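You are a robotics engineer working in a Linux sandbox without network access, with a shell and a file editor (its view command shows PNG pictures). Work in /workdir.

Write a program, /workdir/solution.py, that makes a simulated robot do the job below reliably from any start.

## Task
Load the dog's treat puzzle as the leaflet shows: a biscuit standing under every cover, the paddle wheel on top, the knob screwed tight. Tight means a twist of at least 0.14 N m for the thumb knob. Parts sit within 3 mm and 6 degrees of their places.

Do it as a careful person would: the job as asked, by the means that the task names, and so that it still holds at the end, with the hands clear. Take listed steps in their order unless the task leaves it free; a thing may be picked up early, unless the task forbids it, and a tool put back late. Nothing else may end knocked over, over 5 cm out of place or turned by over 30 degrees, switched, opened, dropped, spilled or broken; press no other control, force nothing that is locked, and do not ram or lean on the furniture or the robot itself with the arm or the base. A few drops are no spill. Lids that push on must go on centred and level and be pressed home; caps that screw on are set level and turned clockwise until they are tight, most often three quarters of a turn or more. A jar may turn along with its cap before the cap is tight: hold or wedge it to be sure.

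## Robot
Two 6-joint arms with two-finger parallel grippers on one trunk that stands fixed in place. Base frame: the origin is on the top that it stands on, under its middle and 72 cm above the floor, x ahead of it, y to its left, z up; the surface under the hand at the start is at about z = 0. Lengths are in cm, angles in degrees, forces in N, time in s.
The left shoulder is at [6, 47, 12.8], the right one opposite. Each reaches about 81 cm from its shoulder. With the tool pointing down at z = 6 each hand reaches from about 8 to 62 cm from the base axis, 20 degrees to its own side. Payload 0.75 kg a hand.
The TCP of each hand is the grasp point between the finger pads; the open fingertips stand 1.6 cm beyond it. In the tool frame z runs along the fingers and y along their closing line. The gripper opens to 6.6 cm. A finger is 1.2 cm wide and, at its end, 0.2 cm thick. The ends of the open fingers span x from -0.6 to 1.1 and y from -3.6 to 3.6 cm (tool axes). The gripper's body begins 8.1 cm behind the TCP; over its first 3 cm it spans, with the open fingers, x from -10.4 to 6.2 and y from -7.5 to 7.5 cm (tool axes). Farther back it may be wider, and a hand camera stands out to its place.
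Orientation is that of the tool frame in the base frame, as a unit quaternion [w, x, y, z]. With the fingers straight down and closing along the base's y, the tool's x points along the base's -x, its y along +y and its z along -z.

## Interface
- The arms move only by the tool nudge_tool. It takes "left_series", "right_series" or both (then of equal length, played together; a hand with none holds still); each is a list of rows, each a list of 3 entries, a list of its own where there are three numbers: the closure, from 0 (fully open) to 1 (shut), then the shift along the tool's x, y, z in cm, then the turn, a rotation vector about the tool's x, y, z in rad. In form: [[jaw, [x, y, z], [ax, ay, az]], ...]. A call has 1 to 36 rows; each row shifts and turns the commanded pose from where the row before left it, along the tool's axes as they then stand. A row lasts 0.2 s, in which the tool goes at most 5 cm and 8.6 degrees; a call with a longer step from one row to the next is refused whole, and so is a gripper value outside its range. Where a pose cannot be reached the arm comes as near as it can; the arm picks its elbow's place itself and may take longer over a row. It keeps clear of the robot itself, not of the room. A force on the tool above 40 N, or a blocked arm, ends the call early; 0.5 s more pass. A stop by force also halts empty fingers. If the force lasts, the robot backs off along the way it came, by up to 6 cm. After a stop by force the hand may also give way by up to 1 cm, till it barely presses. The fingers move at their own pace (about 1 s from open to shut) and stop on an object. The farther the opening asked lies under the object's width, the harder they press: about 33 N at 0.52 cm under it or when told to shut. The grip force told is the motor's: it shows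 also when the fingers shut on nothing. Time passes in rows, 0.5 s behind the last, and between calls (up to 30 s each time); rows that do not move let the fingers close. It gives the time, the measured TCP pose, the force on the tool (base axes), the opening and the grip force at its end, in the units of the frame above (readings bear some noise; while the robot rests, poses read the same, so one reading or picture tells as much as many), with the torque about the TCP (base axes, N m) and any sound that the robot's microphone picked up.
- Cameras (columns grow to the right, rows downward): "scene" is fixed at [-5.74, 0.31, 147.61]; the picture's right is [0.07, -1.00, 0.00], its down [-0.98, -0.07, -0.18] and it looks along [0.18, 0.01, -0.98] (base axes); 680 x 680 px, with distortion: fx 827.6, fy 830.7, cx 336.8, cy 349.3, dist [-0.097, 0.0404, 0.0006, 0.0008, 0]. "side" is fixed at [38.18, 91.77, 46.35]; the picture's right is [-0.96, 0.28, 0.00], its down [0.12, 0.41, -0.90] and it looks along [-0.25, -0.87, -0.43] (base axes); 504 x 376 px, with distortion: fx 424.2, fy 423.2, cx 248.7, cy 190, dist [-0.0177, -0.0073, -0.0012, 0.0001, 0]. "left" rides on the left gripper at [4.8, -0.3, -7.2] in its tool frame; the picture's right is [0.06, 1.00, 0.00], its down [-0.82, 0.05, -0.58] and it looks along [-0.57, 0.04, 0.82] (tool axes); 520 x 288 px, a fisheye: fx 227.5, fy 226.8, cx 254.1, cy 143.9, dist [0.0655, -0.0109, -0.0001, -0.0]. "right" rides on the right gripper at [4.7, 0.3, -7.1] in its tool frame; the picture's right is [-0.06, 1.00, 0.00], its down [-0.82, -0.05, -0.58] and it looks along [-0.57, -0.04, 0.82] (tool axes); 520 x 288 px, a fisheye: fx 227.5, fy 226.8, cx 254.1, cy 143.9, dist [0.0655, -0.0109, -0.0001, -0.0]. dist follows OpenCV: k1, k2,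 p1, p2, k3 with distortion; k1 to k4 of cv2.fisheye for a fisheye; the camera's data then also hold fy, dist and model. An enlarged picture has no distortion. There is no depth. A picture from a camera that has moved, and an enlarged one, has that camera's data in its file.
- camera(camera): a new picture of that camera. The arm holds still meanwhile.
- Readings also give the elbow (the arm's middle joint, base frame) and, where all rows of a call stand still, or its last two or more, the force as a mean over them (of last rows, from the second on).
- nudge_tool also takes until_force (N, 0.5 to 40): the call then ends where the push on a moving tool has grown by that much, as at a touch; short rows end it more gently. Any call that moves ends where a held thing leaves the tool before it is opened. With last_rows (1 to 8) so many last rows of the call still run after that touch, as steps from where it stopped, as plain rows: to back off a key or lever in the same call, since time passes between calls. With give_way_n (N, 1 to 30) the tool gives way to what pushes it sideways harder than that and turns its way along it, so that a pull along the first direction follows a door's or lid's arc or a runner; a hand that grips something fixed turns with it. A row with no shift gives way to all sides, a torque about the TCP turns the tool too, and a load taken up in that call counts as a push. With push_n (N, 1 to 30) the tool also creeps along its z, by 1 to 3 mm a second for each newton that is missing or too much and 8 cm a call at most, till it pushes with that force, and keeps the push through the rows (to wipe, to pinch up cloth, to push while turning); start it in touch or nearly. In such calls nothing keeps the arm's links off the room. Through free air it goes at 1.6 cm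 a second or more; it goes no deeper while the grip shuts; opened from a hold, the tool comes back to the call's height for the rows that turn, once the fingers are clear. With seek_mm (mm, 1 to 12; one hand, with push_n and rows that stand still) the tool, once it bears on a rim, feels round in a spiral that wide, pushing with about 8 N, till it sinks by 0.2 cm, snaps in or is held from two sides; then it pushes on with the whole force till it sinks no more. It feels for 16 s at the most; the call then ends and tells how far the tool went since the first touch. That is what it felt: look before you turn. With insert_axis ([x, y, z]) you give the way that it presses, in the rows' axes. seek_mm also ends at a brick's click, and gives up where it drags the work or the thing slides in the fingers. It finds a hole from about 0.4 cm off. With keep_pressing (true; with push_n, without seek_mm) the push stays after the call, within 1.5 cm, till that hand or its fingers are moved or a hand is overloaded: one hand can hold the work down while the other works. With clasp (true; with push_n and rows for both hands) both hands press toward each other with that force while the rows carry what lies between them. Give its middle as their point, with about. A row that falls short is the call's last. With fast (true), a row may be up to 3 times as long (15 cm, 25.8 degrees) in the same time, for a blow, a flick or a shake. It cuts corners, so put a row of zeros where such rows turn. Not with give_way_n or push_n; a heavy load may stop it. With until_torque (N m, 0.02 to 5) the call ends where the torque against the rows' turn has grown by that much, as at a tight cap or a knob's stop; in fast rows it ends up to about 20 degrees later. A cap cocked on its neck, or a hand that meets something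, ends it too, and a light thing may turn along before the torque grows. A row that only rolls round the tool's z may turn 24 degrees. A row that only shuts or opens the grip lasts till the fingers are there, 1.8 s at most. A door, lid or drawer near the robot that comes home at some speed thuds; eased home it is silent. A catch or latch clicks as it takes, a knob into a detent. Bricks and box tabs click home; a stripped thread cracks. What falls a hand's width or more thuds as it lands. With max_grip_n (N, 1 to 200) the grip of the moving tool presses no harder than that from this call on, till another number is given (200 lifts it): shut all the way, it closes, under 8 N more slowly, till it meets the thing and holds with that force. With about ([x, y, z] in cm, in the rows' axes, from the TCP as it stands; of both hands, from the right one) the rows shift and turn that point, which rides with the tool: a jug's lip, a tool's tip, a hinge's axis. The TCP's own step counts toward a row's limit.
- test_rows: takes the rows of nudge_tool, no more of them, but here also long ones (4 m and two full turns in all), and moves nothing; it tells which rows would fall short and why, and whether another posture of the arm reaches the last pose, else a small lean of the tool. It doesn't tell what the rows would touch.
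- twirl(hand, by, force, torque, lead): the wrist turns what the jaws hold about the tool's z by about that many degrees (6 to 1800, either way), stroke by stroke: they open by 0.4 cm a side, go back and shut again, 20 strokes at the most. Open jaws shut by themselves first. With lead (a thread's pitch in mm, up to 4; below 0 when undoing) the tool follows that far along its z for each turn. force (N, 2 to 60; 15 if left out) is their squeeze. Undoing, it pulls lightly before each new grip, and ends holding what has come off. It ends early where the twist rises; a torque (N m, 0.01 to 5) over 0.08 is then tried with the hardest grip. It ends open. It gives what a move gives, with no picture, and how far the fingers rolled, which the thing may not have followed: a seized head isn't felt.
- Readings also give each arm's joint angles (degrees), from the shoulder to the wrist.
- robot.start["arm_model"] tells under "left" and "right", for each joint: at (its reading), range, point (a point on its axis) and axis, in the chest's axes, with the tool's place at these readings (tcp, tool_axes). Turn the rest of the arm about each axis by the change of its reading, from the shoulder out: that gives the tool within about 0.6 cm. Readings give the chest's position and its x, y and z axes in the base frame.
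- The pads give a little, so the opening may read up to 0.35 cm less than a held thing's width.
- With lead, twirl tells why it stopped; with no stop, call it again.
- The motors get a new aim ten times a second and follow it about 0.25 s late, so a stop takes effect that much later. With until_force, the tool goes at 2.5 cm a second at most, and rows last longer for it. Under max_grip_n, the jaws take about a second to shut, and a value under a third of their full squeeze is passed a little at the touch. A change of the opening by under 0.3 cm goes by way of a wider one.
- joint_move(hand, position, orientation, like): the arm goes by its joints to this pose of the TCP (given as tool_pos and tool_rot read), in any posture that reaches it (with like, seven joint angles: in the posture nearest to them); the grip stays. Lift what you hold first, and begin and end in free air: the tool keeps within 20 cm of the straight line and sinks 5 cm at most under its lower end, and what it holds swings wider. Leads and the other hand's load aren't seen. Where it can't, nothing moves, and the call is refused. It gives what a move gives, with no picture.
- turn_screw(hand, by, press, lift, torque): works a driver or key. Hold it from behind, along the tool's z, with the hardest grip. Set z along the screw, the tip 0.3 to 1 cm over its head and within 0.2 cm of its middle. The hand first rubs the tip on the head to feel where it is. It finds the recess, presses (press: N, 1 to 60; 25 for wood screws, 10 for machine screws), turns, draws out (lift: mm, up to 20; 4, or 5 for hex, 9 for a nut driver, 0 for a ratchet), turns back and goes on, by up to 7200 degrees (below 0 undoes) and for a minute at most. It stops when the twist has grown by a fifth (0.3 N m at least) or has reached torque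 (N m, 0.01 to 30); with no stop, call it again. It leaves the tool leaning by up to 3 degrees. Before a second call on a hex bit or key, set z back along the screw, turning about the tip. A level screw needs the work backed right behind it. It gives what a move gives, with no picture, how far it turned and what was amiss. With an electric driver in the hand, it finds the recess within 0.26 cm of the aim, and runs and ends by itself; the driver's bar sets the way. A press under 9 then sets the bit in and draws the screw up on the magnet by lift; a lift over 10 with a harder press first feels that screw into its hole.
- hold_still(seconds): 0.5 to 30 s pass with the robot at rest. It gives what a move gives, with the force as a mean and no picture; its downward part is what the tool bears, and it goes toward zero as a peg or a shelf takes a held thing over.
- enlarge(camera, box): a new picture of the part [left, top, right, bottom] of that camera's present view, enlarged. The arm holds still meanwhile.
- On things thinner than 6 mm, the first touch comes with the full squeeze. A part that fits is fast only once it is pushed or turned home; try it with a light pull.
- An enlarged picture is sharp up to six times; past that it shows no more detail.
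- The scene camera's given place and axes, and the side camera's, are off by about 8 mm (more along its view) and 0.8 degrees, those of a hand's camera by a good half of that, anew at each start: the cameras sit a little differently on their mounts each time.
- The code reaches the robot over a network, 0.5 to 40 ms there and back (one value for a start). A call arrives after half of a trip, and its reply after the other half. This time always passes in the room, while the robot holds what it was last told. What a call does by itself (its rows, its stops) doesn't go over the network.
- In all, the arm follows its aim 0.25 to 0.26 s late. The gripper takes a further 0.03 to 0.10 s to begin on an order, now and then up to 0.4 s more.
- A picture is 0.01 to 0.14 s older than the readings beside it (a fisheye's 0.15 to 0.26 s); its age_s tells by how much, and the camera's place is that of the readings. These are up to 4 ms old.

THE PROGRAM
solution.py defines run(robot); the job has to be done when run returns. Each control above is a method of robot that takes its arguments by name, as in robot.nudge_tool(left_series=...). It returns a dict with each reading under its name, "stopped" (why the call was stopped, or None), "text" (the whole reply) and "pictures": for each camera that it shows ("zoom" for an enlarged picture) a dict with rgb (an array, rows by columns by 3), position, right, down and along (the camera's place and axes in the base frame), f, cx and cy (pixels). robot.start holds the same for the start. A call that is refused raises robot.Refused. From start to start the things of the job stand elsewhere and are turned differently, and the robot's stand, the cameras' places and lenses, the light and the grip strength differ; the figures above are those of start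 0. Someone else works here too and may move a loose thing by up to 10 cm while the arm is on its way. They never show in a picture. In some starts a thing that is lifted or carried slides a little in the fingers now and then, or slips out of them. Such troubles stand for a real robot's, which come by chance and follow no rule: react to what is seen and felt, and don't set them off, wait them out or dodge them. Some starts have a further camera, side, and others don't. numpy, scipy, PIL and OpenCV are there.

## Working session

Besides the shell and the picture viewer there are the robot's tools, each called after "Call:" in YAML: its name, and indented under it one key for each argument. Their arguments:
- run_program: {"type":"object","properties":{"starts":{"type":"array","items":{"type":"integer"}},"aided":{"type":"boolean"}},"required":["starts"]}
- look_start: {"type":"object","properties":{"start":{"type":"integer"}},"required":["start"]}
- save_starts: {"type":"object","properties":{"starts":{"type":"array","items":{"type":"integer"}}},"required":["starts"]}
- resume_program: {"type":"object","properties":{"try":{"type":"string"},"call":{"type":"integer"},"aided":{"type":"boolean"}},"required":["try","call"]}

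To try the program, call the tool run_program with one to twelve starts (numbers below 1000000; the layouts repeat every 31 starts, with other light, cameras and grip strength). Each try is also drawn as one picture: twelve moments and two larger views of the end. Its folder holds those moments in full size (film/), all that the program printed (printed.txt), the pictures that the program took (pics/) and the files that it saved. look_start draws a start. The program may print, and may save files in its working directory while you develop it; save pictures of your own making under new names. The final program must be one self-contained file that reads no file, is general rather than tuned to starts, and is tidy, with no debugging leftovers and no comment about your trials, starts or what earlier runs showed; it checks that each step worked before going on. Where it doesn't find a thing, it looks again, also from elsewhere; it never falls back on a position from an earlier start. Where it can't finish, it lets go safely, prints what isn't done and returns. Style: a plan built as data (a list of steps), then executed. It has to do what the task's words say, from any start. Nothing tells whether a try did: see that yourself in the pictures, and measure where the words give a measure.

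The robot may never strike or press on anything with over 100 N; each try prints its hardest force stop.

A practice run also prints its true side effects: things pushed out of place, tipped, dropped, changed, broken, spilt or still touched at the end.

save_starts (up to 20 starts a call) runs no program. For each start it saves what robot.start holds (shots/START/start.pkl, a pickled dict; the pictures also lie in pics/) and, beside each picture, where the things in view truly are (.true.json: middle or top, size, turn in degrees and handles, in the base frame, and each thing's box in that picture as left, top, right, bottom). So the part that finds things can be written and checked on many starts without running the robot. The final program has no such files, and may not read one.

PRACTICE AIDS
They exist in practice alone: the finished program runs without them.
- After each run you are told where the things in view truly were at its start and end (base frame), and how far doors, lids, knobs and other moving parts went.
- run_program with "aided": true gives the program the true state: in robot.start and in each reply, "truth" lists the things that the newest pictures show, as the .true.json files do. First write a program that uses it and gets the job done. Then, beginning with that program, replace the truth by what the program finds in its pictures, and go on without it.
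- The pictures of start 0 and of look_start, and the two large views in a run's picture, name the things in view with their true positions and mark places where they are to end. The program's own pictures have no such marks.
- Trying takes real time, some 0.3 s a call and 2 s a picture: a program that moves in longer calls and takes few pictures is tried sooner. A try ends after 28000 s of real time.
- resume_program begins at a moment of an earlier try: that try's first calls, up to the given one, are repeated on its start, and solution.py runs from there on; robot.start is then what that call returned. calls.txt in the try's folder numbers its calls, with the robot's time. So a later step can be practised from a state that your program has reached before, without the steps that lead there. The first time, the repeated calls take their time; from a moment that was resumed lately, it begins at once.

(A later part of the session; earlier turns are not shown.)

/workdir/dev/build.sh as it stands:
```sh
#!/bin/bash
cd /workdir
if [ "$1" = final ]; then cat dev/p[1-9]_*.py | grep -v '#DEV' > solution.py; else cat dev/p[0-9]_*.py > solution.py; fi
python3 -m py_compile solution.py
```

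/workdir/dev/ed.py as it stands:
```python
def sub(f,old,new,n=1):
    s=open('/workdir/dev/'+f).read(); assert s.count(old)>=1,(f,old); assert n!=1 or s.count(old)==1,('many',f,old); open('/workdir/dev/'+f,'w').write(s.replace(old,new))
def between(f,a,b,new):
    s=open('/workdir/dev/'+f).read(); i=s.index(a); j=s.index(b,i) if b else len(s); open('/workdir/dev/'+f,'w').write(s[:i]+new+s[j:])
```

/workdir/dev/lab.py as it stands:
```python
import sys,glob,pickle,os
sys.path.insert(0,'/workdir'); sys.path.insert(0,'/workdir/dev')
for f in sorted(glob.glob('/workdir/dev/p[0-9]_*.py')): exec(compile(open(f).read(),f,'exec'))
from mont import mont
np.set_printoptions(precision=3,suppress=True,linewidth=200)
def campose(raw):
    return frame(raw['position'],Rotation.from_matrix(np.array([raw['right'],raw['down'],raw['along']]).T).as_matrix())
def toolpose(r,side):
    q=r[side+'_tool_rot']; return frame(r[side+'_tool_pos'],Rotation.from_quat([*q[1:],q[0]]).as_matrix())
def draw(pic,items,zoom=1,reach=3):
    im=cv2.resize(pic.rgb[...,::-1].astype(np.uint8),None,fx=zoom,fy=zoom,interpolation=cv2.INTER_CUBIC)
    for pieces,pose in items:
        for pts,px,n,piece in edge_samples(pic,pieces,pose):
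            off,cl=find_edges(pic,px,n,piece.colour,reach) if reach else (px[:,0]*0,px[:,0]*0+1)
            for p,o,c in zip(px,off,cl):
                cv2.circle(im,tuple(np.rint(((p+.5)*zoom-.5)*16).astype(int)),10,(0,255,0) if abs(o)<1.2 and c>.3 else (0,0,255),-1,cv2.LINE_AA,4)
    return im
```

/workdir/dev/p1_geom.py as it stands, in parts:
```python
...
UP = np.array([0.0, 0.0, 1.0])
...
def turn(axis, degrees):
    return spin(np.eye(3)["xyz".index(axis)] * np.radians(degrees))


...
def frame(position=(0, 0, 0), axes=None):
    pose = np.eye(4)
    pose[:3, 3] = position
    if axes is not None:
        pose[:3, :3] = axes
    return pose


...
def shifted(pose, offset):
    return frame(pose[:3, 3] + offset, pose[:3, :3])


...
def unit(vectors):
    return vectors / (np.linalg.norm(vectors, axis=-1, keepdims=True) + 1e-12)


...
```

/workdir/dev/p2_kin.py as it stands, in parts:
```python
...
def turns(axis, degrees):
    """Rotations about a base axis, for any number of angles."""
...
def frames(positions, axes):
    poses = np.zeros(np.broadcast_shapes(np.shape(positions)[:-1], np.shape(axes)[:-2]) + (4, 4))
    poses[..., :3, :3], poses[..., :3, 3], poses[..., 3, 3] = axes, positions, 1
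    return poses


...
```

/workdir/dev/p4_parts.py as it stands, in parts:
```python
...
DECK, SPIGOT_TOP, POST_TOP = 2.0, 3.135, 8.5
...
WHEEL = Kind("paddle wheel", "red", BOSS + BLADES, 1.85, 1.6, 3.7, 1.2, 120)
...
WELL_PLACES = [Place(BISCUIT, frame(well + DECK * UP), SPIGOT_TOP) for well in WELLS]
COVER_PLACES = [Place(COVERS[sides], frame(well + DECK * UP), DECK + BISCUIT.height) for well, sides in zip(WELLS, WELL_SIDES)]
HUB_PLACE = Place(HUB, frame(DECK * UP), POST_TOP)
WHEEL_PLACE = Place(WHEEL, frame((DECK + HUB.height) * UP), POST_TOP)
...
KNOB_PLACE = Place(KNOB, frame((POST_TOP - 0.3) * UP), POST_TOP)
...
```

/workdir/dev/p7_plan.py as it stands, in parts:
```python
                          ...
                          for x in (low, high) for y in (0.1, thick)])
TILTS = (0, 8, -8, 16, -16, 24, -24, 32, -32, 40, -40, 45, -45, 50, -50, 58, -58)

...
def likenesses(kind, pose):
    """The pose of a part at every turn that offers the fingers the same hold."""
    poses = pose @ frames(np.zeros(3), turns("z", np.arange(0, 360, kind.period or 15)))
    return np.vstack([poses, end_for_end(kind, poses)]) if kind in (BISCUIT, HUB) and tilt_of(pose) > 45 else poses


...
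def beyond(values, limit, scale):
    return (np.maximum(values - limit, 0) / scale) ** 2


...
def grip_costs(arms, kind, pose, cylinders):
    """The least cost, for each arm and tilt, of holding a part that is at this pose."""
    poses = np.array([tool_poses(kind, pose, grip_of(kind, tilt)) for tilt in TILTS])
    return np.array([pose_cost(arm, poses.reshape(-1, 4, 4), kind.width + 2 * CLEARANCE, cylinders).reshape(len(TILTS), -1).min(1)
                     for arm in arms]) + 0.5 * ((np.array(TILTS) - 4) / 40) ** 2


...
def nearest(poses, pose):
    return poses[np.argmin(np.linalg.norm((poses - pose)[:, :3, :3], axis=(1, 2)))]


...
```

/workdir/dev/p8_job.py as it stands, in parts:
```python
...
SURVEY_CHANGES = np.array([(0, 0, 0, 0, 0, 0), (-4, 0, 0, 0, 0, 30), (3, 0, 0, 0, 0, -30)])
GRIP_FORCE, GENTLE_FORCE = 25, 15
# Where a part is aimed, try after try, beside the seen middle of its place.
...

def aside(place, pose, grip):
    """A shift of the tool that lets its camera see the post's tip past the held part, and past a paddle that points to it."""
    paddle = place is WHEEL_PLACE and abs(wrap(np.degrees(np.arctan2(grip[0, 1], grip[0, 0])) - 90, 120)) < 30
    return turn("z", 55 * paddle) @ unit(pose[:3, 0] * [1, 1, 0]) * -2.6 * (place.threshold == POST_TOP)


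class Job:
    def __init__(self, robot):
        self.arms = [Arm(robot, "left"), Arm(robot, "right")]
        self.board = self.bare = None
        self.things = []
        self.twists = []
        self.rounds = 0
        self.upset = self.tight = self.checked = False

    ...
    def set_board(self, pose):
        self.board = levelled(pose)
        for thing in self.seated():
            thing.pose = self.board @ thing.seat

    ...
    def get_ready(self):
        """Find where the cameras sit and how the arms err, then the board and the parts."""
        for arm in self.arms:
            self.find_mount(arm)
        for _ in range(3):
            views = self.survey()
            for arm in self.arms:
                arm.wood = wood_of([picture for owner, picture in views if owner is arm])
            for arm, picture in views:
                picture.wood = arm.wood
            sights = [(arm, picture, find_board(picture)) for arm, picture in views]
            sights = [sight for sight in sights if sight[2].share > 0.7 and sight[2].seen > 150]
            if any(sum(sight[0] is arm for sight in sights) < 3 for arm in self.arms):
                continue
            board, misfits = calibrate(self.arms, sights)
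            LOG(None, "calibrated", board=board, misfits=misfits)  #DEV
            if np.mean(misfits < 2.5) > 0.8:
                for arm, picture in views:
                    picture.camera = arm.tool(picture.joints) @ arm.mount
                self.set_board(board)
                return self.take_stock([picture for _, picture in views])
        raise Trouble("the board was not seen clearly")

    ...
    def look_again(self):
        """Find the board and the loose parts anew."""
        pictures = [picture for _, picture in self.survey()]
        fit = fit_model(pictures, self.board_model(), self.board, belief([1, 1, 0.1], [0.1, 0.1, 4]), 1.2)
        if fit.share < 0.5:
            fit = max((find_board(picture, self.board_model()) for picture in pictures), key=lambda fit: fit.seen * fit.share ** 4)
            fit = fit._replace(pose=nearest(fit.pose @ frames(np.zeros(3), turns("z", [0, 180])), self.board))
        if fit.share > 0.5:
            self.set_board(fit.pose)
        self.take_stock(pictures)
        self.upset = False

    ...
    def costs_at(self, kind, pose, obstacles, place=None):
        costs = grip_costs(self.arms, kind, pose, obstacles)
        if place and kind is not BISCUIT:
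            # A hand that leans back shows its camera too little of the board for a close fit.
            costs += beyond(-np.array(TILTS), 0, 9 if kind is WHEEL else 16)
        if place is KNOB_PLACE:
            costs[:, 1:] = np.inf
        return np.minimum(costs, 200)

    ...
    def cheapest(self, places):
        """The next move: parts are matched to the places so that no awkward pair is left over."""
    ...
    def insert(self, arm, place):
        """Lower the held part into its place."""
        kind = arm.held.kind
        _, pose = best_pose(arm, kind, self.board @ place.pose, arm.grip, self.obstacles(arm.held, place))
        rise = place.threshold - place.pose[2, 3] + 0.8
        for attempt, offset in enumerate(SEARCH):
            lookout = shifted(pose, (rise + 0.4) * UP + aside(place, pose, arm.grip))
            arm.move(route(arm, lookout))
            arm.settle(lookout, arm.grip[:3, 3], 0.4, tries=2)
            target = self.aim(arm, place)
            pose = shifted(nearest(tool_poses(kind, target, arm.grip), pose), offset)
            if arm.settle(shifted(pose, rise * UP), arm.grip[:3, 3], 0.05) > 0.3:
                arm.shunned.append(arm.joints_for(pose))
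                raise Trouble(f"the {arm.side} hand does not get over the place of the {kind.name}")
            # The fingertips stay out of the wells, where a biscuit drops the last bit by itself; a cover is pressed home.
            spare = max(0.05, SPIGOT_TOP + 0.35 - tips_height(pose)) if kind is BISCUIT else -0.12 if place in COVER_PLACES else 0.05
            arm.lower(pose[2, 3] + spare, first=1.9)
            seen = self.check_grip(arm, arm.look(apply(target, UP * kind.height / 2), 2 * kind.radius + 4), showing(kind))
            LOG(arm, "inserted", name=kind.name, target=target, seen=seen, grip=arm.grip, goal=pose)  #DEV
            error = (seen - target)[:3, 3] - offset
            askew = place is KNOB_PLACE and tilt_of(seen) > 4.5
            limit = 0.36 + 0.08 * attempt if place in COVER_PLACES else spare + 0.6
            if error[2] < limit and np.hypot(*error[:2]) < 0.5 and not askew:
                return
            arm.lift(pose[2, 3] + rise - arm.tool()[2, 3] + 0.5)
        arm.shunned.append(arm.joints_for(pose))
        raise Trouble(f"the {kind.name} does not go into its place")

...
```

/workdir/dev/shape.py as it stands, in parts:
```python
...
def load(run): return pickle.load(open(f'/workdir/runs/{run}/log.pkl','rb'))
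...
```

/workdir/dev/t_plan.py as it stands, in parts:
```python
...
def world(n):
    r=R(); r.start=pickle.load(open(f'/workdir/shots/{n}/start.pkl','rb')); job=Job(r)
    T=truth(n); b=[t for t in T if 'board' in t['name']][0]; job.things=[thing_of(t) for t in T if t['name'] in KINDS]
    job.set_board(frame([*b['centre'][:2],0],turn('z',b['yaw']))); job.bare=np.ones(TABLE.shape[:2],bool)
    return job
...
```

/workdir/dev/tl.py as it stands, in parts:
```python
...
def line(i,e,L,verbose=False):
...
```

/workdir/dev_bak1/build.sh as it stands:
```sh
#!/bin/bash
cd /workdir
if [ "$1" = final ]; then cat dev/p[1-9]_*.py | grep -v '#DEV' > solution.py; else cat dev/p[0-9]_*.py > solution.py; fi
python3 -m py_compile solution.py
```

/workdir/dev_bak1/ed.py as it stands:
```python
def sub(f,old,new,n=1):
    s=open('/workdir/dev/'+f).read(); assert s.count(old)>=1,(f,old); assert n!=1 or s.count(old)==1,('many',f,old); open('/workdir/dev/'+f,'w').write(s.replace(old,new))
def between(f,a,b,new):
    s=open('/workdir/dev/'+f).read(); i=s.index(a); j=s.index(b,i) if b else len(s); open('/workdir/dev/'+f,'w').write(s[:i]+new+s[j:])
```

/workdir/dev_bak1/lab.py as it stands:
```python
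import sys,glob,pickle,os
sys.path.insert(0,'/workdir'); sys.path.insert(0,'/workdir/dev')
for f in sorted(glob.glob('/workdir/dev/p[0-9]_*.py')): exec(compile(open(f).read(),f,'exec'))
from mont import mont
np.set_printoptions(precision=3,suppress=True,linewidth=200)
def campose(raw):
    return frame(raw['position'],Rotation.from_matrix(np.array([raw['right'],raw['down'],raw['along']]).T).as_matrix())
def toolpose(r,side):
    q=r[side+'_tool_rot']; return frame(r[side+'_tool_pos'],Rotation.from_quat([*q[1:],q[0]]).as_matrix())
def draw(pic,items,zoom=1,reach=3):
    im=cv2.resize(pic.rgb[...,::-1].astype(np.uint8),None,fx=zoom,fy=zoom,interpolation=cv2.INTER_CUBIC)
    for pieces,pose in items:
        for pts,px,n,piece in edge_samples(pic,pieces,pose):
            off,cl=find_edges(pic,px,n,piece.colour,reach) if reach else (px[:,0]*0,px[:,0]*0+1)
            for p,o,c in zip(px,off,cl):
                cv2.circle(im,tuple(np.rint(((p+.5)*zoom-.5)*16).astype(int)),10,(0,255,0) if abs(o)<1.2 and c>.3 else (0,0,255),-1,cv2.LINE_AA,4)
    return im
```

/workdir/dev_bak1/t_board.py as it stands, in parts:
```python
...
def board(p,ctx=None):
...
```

```bash
cd /workdir/dev; export OMP_NUM_THREADS=1 OPENBLAS_NUM_THREADS=1
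python - <<'E'
import sys; sys.path.insert(0,'/workdir/dev')
from ed import *
between('p8_job.py','            # A hand that leans back shows','        if place is KNOB_PLACE:\n            costs','''            # A close fit is best made with an upright hand; leaning back, it all but loses the post from view.
            costs += (TILTS / 20) ** 2 + (kind is WHEEL) * beyond(TILTS, 0, 12)
''')
sub('p7_plan.py','TILTS = (0, 8, -8, 16, -16, 24, -24, 32, -32, 40, -40, 45, -45, 50, -50, 58, -58)','TILTS = np.array([0, 8, -8, 16, -16, 24, -24, 32, -32, 40, -40, 45, -45, 50, -50, 58, -58])')
sub('p7_plan.py','((np.array(TILTS) - 4) / 40)','((TILTS - 4) / 40)')
between('p8_job.py','def aside(','class Job','')
sub('p8_job.py','''            lookout = shifted(pose, (rise + 0.4) * UP + aside(place, pose, arm.grip))
''','''            # The post's tip is only seen past the held part from a little to the side.
            aside = unit(pose[:3, 0] * [1, 1, 0]) * -2.6 * (place.threshold == POST_TOP)
            lookout = shifted(pose, (rise + 0.4) * UP + aside)
''')
sub('p8_job.py','''                self.set_board(board)
                return self.take_stock''','''                self.set_board(nearest(board @ HALF_TURNS, AS_DRAWN))
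                return self.take_stock''')
sub('p8_job.py','nearest(fit.pose @ frames(np.zeros(3), turns("z", [0, 180])), self.board)','nearest(fit.pose @ HALF_TURNS, self.board)')
sub('p8_job.py','''GRIP_FORCE, GENTLE_FORCE''','''# The board looks the same after a half turn; it is taken the way round that is nearest to the leaflet's view from above.
HALF_TURNS, AS_DRAWN = frames(np.zeros(3), turns("z", [0, 180])), frame(axes=turn("z", -90))
GRIP_FORCE, GENTLE_FORCE''')
sub('p7_plan.py','''"""The pose of a part at every turn that offers the fingers the same hold."""''','''"""The pose of a part at every turn at which it looks the same."""''')
E
cat > v.py <<'E'
from t_plan import *
rng=np.random.default_rng(1)
for n in range(20):
    job=world(n); out=[]
    job.set_board(nearest(job.board@HALF_TURNS,AS_DRAWN))
    for places in (WELL_PLACES,COVER_PLACES,[HUB_PLACE]):
        for pl in places:
            c=[t for t in job.things if not t.place and t.kind is pl.kind]
            if c: c[0].place=pl; c[0].seat=pl.pose
    job.set_board(job.board)
    w=[t for t in job.things if t.kind is WHEEL]
    if not w: continue
    w=w[0]; base=w.pose.copy()
    for k in range(5):
        w.pose=base@frame(axes=turn('z',24*k))
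        if k: w.pose=shifted(w.pose,np.r_[rng.uniform(-5,2),rng.uniform(-3,7),0])
        m=job.cheapest([WHEEL_PLACE])
        out.append(f"{m.cost:.1f}{m.arm.side[0]}{-np.degrees(np.arctan2(m.grip[0,2],-m.grip[2,2])):.0f}{'' if m.place else '*'}")
    print(n,*out,end=' | ')
print()
E
python v.py; python t_plan.py $(seq 0 19) | cut -c1-260
```

```text
0 0.1l-0 0.1l-0 0.0l-0 0.1l-0 0.4l-0 | 1 2.5l8 1.8l8 4.2l-0 1.3l8 1.2l8 | 2 0.0l-0 0.0l-0 0.1l-0 0.1l-0 0.1l-0 | 3 3.8l8 5.6l-16* 3.3l8 2.4l8 2.6l8 | 4 1.3l-16 1.3l-16 1.5l-16 1.3l-16 1.4l-16 | 5 3.3l8 3.1l8 3.1l8 5.4l-16* 2.0l8 | 6 1.0l8 0.9l8 1.3l-0 0.9l8 0.9l8 | 7 2.4l8 3.9l-8 4.4l-8 0.7l-0 2.2l8 | 8 0.5l-8 0.8l-8 0.2l-0 0.8l-8 0.1l-0 | 9 1.2l8 3.7l8 1.2l-0 1.4l-0 2.8l8 | 10 0.5l-8 0.4l-0 0.7l-8 1.0l-8 0.7l-8 | 11 2.2l8 1.1l8 2.4l-0 1.1l8 1.0l8 | 12 2.3l8 1.5l8 1.6l8 3.2l8 4.9l8 | 13 1.2l8 1.3l8 1.3l8 1.3l8 1.2l8 | 14 7.4l24 7.6l24 7.4l24 7.4l24 7.5l24 | 15 0.8l-8 0.7l-8 1.0l-8 0.6l-8 0.6l-8 | 16 1.6l8 1.6l8 1.6l8 3.4l8 1.6l8 | 17 0.5l-0 0.5l-0 0.6l-0 0.5l-0 0.5l-0 | 18 1.8l-0 1.0l8 0.9l8 1.0l8 3.6l-0 | 19 1.6l8 0.9l8 0.9l8 0.9l8 1.0l8 | 
0 15 biscui[23. 37.]lying 3.2l40; thumb [ 44. -32.] 4.4r16 relay;
1 15 paddle[42. 24.] 2.5l-8;
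2 15 biscui[15. 17.]lying 4.8l-58;
3 15 thumb [ 44. -35.] 3.5r16 relay;
4 15 thumb [ 13. -33.] 3.3r32 relay;
5 15 biscui[15. 21.]lying 3.7l40; biscui[28.  9.]lying 4.6l50; spinne[ 17. -37.] 2.9r24; paddle[43. 23.] 3.3l-8;
6 15 biscui[25. 16.]lying 5.1l50; thumb [ 20. -48.] 3.1r24 relay;
7 15 biscui[34. 25.]lying 4.0l50;
8 15 biscui[17. 28.]lying 3.2l45; hexago[49. -1.] 3.4l-24;
9 15
10 15 square[46. -1.] 2.7l16;
11 15 thumb [ 45. -26.] 4.3r16 relay;
12 15
13 15 round [ 15. -36.] 3.6r32;
14 15 round [ 21. -53.] 5.5r40 relay; paddle[42. 17.] 7.4l-24; thumb [ 15. -25.] 2.6r8 relay;
15 15 biscui[19. 28.]lying 3.9l-50; thumb [ 13. -31.] 3.0r24 relay;
16 15 biscui[13. 16.]lying 3.5l40; thumb [ 14. -33.] 3.3r32 relay;
17 15 biscui[29. 10.]lying 6.9l-58;
18 15 spinne[ 14. -33.] 3.1r24;
19 15 biscui[28. 16.]lying 4.9l50;
37.12410855293274
```

```bash
cd /workdir/dev; export OMP_NUM_THREADS=1 OPENBLAS_NUM_THREADS=1
python - <<'E'
import sys; sys.path.insert(0,'/workdir/dev')
from ed import *
between('p8_job.py','            # A close fit is best made','        if place is KNOB_PLACE:\n            costs','''            # A close fit is best seen and made with an upright hand.
            costs += (TILTS / 20) ** 2
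''')
E
python v.py; for r in 11 13 16 18 19; do python tl.py 021_start$r | grep "CHOOSE paddle"; done; python tl.py 021_start19 660 730 1 | cut -c1-150 | grep -vE "settle|look"
```

```text
0 0.1l-0 0.1l-0 0.0l-0 0.1l-0 0.4l-0 | 1 1.6l16 1.1l16 2.5l24 0.9l8 0.8l8 | 2 0.0l-0 0.0l-0 0.1l-0 0.1l-0 0.1l-0 | 3 2.1l16 3.5l24 1.6l16 1.4l16 1.5l16 | 4 1.3l-16 1.3l16 1.3l16 1.2l16 1.2l16 | 5 1.9l16 1.6l16 1.7l16 2.6l24 1.2l16 | 6 0.5l8 0.5l8 1.0l16 0.5l8 0.5l8 | 7 1.7l16 3.1l24 3.0l24 0.4l8 1.4l16 | 8 0.5l-8 0.8l-8 0.2l-0 0.8l-8 0.1l-0 | 9 0.7l8 2.5l16 0.8l8 1.2l16 1.6l16 | 10 0.5l-8 0.4l-0 0.7l-8 1.0l-8 0.7l-8 | 11 1.5l16 0.7l8 2.1l16 0.7l8 0.5l8 | 12 1.4l16 1.1l8 1.1l16 1.5l16 2.4l24 | 13 0.8l8 0.8l8 0.8l8 0.8l8 0.8l8 | 14 3.4l24 3.6l24 3.4l24 3.4l24 3.5l24 | 15 0.8l-8 0.7l-8 1.0l-8 0.6l-8 0.6l-8 | 16 1.1l16 1.1l8 1.1l8 1.8l16 1.2l16 | 17 0.3l8 0.3l8 0.3l8 0.3l8 0.3l8 | 18 1.2l16 0.5l8 0.5l8 0.5l8 2.7l24 | 19 1.1l16 0.5l8 0.5l8 0.5l8 0.5l8 | 
696 CHOOSE paddle wheel left cost 1.8 tilt -32 at [44.6 23.9 -0.1] lean 0 -> [31.9 -2.8] relay False
633 CHOOSE paddle wheel left cost 0.1 tilt -8 at [36.2 20.4 -0. ] lean 0 -> [35.4 -1.4] relay False
633 CHOOSE paddle wheel left cost 0.4 tilt -16 at [41.8 27.4 -0. ] lean 0 -> [31.5 -4.3] relay False
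681 CHOOSE paddle wheel left cost 0.1 tilt -8 at [38.8 22.8 -0. ] lean 0 -> [31.4 -2.8] relay False
734 CHOOSE paddle wheel left cost 1.3 tilt -24 at [44.1 23.1 -0.1] lean 0 -> [32.  -2.9] relay False
660   fit orange pics [657, 658] seen 430 share 0.95 pos [39.25 -7.08  1.94] moved [-0.04  0.07 -0.06] dyaw -0.4 tilt 0.9
661 note name=square cover share=0.95 seen=430 error=[-0.04  0.07 -0.06 -0.88  0.03 -0.09]
662 CHOOSE spinner hub right cost 1.5 tilt -24 at [ 45.9 -24.7  -0.2] lean 0 -> [32.  -2.9] relay False
665   fit any pics [664] seen 385 share 0.90 pos [ 45.81 -24.66  -0.19] moved [-0.12  0.05  0.04] dyaw 0.0 tilt 0.1
680   fit any pics [678] seen 276 share 0.87 pos [33.52 -0.58  9.75] moved [-0.02 -0.04  0.  ] dyaw 0.0 tilt 1.2
681   fit teal pics [678, 679] seen 425 share 0.90 pos [32.01 -2.93 -0.04] moved [-0.02 -0.   -0.04] dyaw 0.2 tilt 0.4
692   fit any pics [691] seen 140 share 1.00 pos [31.93 -2.95  7.45] moved [-0.08 -0.17 -0.02] dyaw -0.0 tilt 3.3
693 inserted spinner hub seen-target [-0.07 -0.01  5.49] tilt 3.3 tool-goal [0.05 0.14 5.48] grip [ 1.56 -0.01  2.97] t 600
702   fit any pics [700] seen 298 share 0.93 pos [33.2  -0.87  9.65] moved [-0.03 -0.06  0.06] dyaw -0.0 tilt 5.8
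703   fit teal pics [700, 701] seen 442 share 0.87 pos [32.01 -2.94 -0.02] moved [ 0.01 -0.   -0.02] dyaw 0.3 tilt 0.4
725   fit any pics [724] seen 261 share 0.77 pos [31.94 -2.95  1.99] moved [-0.04 -0.07 -0.1 ] dyaw 0.0 tilt 1.1
726 inserted spinner hub seen-target [-0.07  0.01  0.01] tilt 1.1 tool-goal [0.03 0.05 0.08] grip [ 1.72 -0.02  2.93] t 630
```

```bash
cd /workdir; dev/build.sh; grep -h "Setback" runs/01[5-9]*/printed.txt runs/02*/printed.txt | sed 's/.*: //' | sort | uniq -c | sort -rn; grep -l "not seen in the hand" runs/*/printed.txt; grep -c "" /dev/null; grep -H "no longer where" runs/01[5-9]*/printed.txt runs/02*/printed.txt | sed 's/printed.txt:Setback at//' | cut -c1-140
```

```text
      8 the hexagonal cover is not seen in the hand
      4 the round cover does not go into its place
      4 the biscuit is not seen in the hand
      4 no loose spinner hub was found
      3 the left arm's move was cut short (out of reach)
      3 the biscuit is no longer where it was
      2 the round cover does not sit in its place
      2 the biscuit does not go into its place
      1 the spinner hub is no longer where it was
      1 the round cover is no longer where it was
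      1 the knob does not draw down tight
      1 the held thing left the tool; the commanded pose is now the measured one)
      1 the board is no longer where it was
      1 no loose square cover was found
runs/009_start1/printed.txt
runs/009_start3/printed.txt
runs/011_start1/printed.txt
runs/011_start9/printed.txt
runs/015_start1/printed.txt
runs/020_start11/printed.txt
0
runs/015_start5/printed.txt:Trying again: the thumb knob is no longer where it was
runs/016_start7/ 'slide the hub onto the post': the spinner hub is no longer where it was
runs/020_start11/ 'stand a biscuit in every well': the biscuit is no longer where it was
runs/020_start14/ 'stand a biscuit in every well': the biscuit is no longer where it was
runs/020_start17/ 'stand a biscuit in every well': the biscuit is no longer where it was
runs/020_start17/ 'put the paddle wheel on top': the board is no longer where it was
runs/021_start11/ 'put a cover over every biscuit': the round cover is no longer where it was
```

```bash
cd /workdir; grep -H -E "left the tool|not seen in the hand" runs/0*/printed.txt | cut -c1-190 | uniq -c; cat runs/015_start1/printed.txt | head
```

```text
      1 runs/009_start1/printed.txt:Trying again: the hexagonal cover is not seen in the hand
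      1 runs/009_start1/printed.txt:Stopped: the hexagonal cover is not seen in the hand. Not done: put a cover over every biscuit; slide the hub onto the post; put the paddle wheel on top; set the 
      1 runs/009_start3/printed.txt:Trying again: the hexagonal cover is not seen in the hand
      1 runs/009_start3/printed.txt:Stopped: the hexagonal cover is not seen in the hand. Not done: put a cover over every biscuit; slide the hub onto the post; put the paddle wheel on top; set the 
      1 runs/011_start1/printed.txt:Trying again: the spinner hub is not seen in the hand
      1 runs/011_start1/printed.txt:Stopped: the spinner hub is not seen in the hand. Not done: slide the hub onto the post; put the paddle wheel on top; set the knob on the post; take the hands awa
      1 runs/011_start9/printed.txt:Trying again: the spinner hub is not seen in the hand
      1 runs/014_start3/printed.txt:-45.4:0.14 -42.5:0.13 -39.3:0.13 -36.5:0.14 -33.4:0.14 -30.3:0.10 -27.6:0.14 -24.5:0.19 [(0.0, 87.0), (5.9, -33.0), (7.6, -69.0)] -21.6:0.18 -18.6:0.24 -15.8:0.25
      1 runs/015_start1/printed.txt:Trying again: the thumb knob is not seen in the hand
      1 runs/015_start9/printed.txt:Trying again: the right arm's move was cut short (stopped in row 13 (right hand): the held thing left the tool; the commanded pose is now the measured one)
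      1 runs/016_start4/printed.txt:Setback at 'stand a biscuit in every well': the left arm's move was cut short (stopped in row 9 (left hand): the held thing left the tool; the commanded pose is n
      4 runs/020_start11/printed.txt:Setback at 'stand a biscuit in every well': the biscuit is not seen in the hand
      8 runs/020_start11/printed.txt:Setback at 'put a cover over every biscuit': the hexagonal cover is not seen in the hand
Trying again: the thumb knob is not seen in the hand
```

```bash
cd /workdir/dev; export OMP_NUM_THREADS=1 OPENBLAS_NUM_THREADS=1
cat > v.py <<'E'
from shape import *
import tl
for run in ('015_start9','016_start4','015_start1'):
    L=load(run)
    for i,e in enumerate(L):
        if e['tag']=='trouble' and ('left the tool' in e['text'] or 'in the hand' in e['text']):
            j=max(k for k in range(i) if L[k]['tag']=='choose'); print(run,tl.line(j,L[j],L)); name=L[j]['name']
            for k in range(i-3,i+1): print('   ',(tl.line(k,L[k],L,2) or '')[:200])
            pl=[x for x in L[j:i] if x['tag']=='play']; print('   sound',[x['reply']['text'][-150:] for x in pl[-1:]])
            T={}
            for x in L[i:i+80]:
                if x['tag']=='look' and x.get('truth'):
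                    for t in x['truth']:
                        if t['name'].endswith(name): T[tuple(t['centre'])]=t['tilt']
            print('   ',T)
E
python v.py
```

```text
015_start9 640 CHOOSE spinner hub right cost 0.3 tilt 16 at [ 42.9 -26.1  -0.1] lean 0 -> [31.4 -2.7] relay False
    647   play right tool [ 42.16 -25.43   3.33] q [ 39.5  20.4 103.  -22.9  55.6 -85.7] lag [ 0.3 -0.1  0.9 -0.4 -0.4  0.8] F [0.9, 0.4, 3.4] gap 4.36   t 533
    648   play right tool [ 42.18 -25.39   3.26] q [ 39.6  20.4 103.1 -23.   55.3 -85.5] lag [ 0.3 -0.1  0.8 -0.3 -0.2  0.6] F [-1.0, -1.5, 2.8] gap 2.89  {'max_grip_n': 15} t 534
    649   play right tool [ 41.07 -14.8   14.42] q [ 45.9  29.   65.3  -9.2  90.7 -35.6] lag [  9.4  26.9 -44.2  15.7  24.7  77.1] F [9.6, 10.2, -0.4] gap 0.01 stopped in row 13 (right hand): the held thi
    650 TROUBLE the right arm's move was cut short (stopped in row 13 (right hand): the held thing left the tool; the commanded pose is now the measured one)
   sound ['[0.0, 1.0, 0.0], [0.0, 0.0, 1.0]]\nheard: thud\nstopped in row 13 (right hand): the held thing left the tool; the commanded pose is now the measured one']
    {(41.0, -20.3, 2.0): 0}
016_start4 236 CHOOSE biscuit left cost 0.0 tilt -8 at [ 7.  16.  -0.1] lean 0 -> [26.7 -5.4] relay False
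    245   play left tool [ 7.15 15.75  3.19] q [-87.4  -0.2 131.2  -2.3  39.9   3.1] lag [ 0.1 -0.3 -0.1 -1.2  0.   0.5] F [-1.2, -1.2, 3.4] gap 3.29   t 172
    246   play left tool [ 7.23 15.84  3.09] q [-87.3  -0.2 131.4  -2.1  39.7   2.9] lag [-0.1 -0.4 -0.2 -1.4  0.2  0.7] F [-0.9, -1.4, 3.0] gap 1.83  {'max_grip_n': 15} t 173
    247   play left tool [14.43  3.51 16.56] q [-78.7  12.6  85.5  -1.8  74.5   4.7] lag [ 11.2  28.  -27.7  -1.4  -1.8   1.9] F [1.7, -9.8, 2.1] gap 0.0 stopped in row 9 (left hand): the held thing left 
    248 TROUBLE the left arm's move was cut short (stopped in row 9 (left hand): the held thing left the tool; the commanded pose is now the measured one)
   sound ['0, 0.0, 0.0], [0.0, 1.0, 0.0], [0.0, 0.0, 1.0]]\nstopped in row 9 (left hand): the held thing left the tool; the commanded pose is now the measured one']
    {(15.9, 35.0, 1.3): 0, (39.8, -12.4, 3.3): 0, (31.3, -12.5, 3.3): 0, (14.7, 29.6, 1.3): 180, (6.2, 9.4, 1.3): 0, (39.5, 2.3, 3.3): 0}
015_start1 576 CHOOSE thumb knob right cost 0.1 tilt 0 at [ 39.8 -41.3  -0. ] lean 0 -> [33.4 -3.1] relay False
    590   look right tool [34.63 -0.96 12.5 ] gap 3.6
    591   fit black pics [589] seen 59 share 0.44 pos [34.62 -0.99 10.44] moved [-0.06 -0.08 -0.07] dyaw 0.2 tilt 1.5
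    592   fit black pics [589] seen 61 share 0.46 pos [34.62 -0.96 10.44] moved [-0.05 -0.05 -0.07] dyaw 0.1 tilt 3.9
    593 TROUBLE the thumb knob is not seen in the hand
   sound ["low a turn about the tool's z of: [180.0, -170.0]\nchest position: [-0.01, -0.0, 12.79]\nchest axes: [[1.0, 0.0, 0.0], [0.0, 1.0, 0.0], [0.0, 0.0, 1.0]]"]
    {(40.8, -36.7, 3.7): 1, (40.9, -36.7, 1.0): 0, (34.7, -0.6, 11.7): 1}
```

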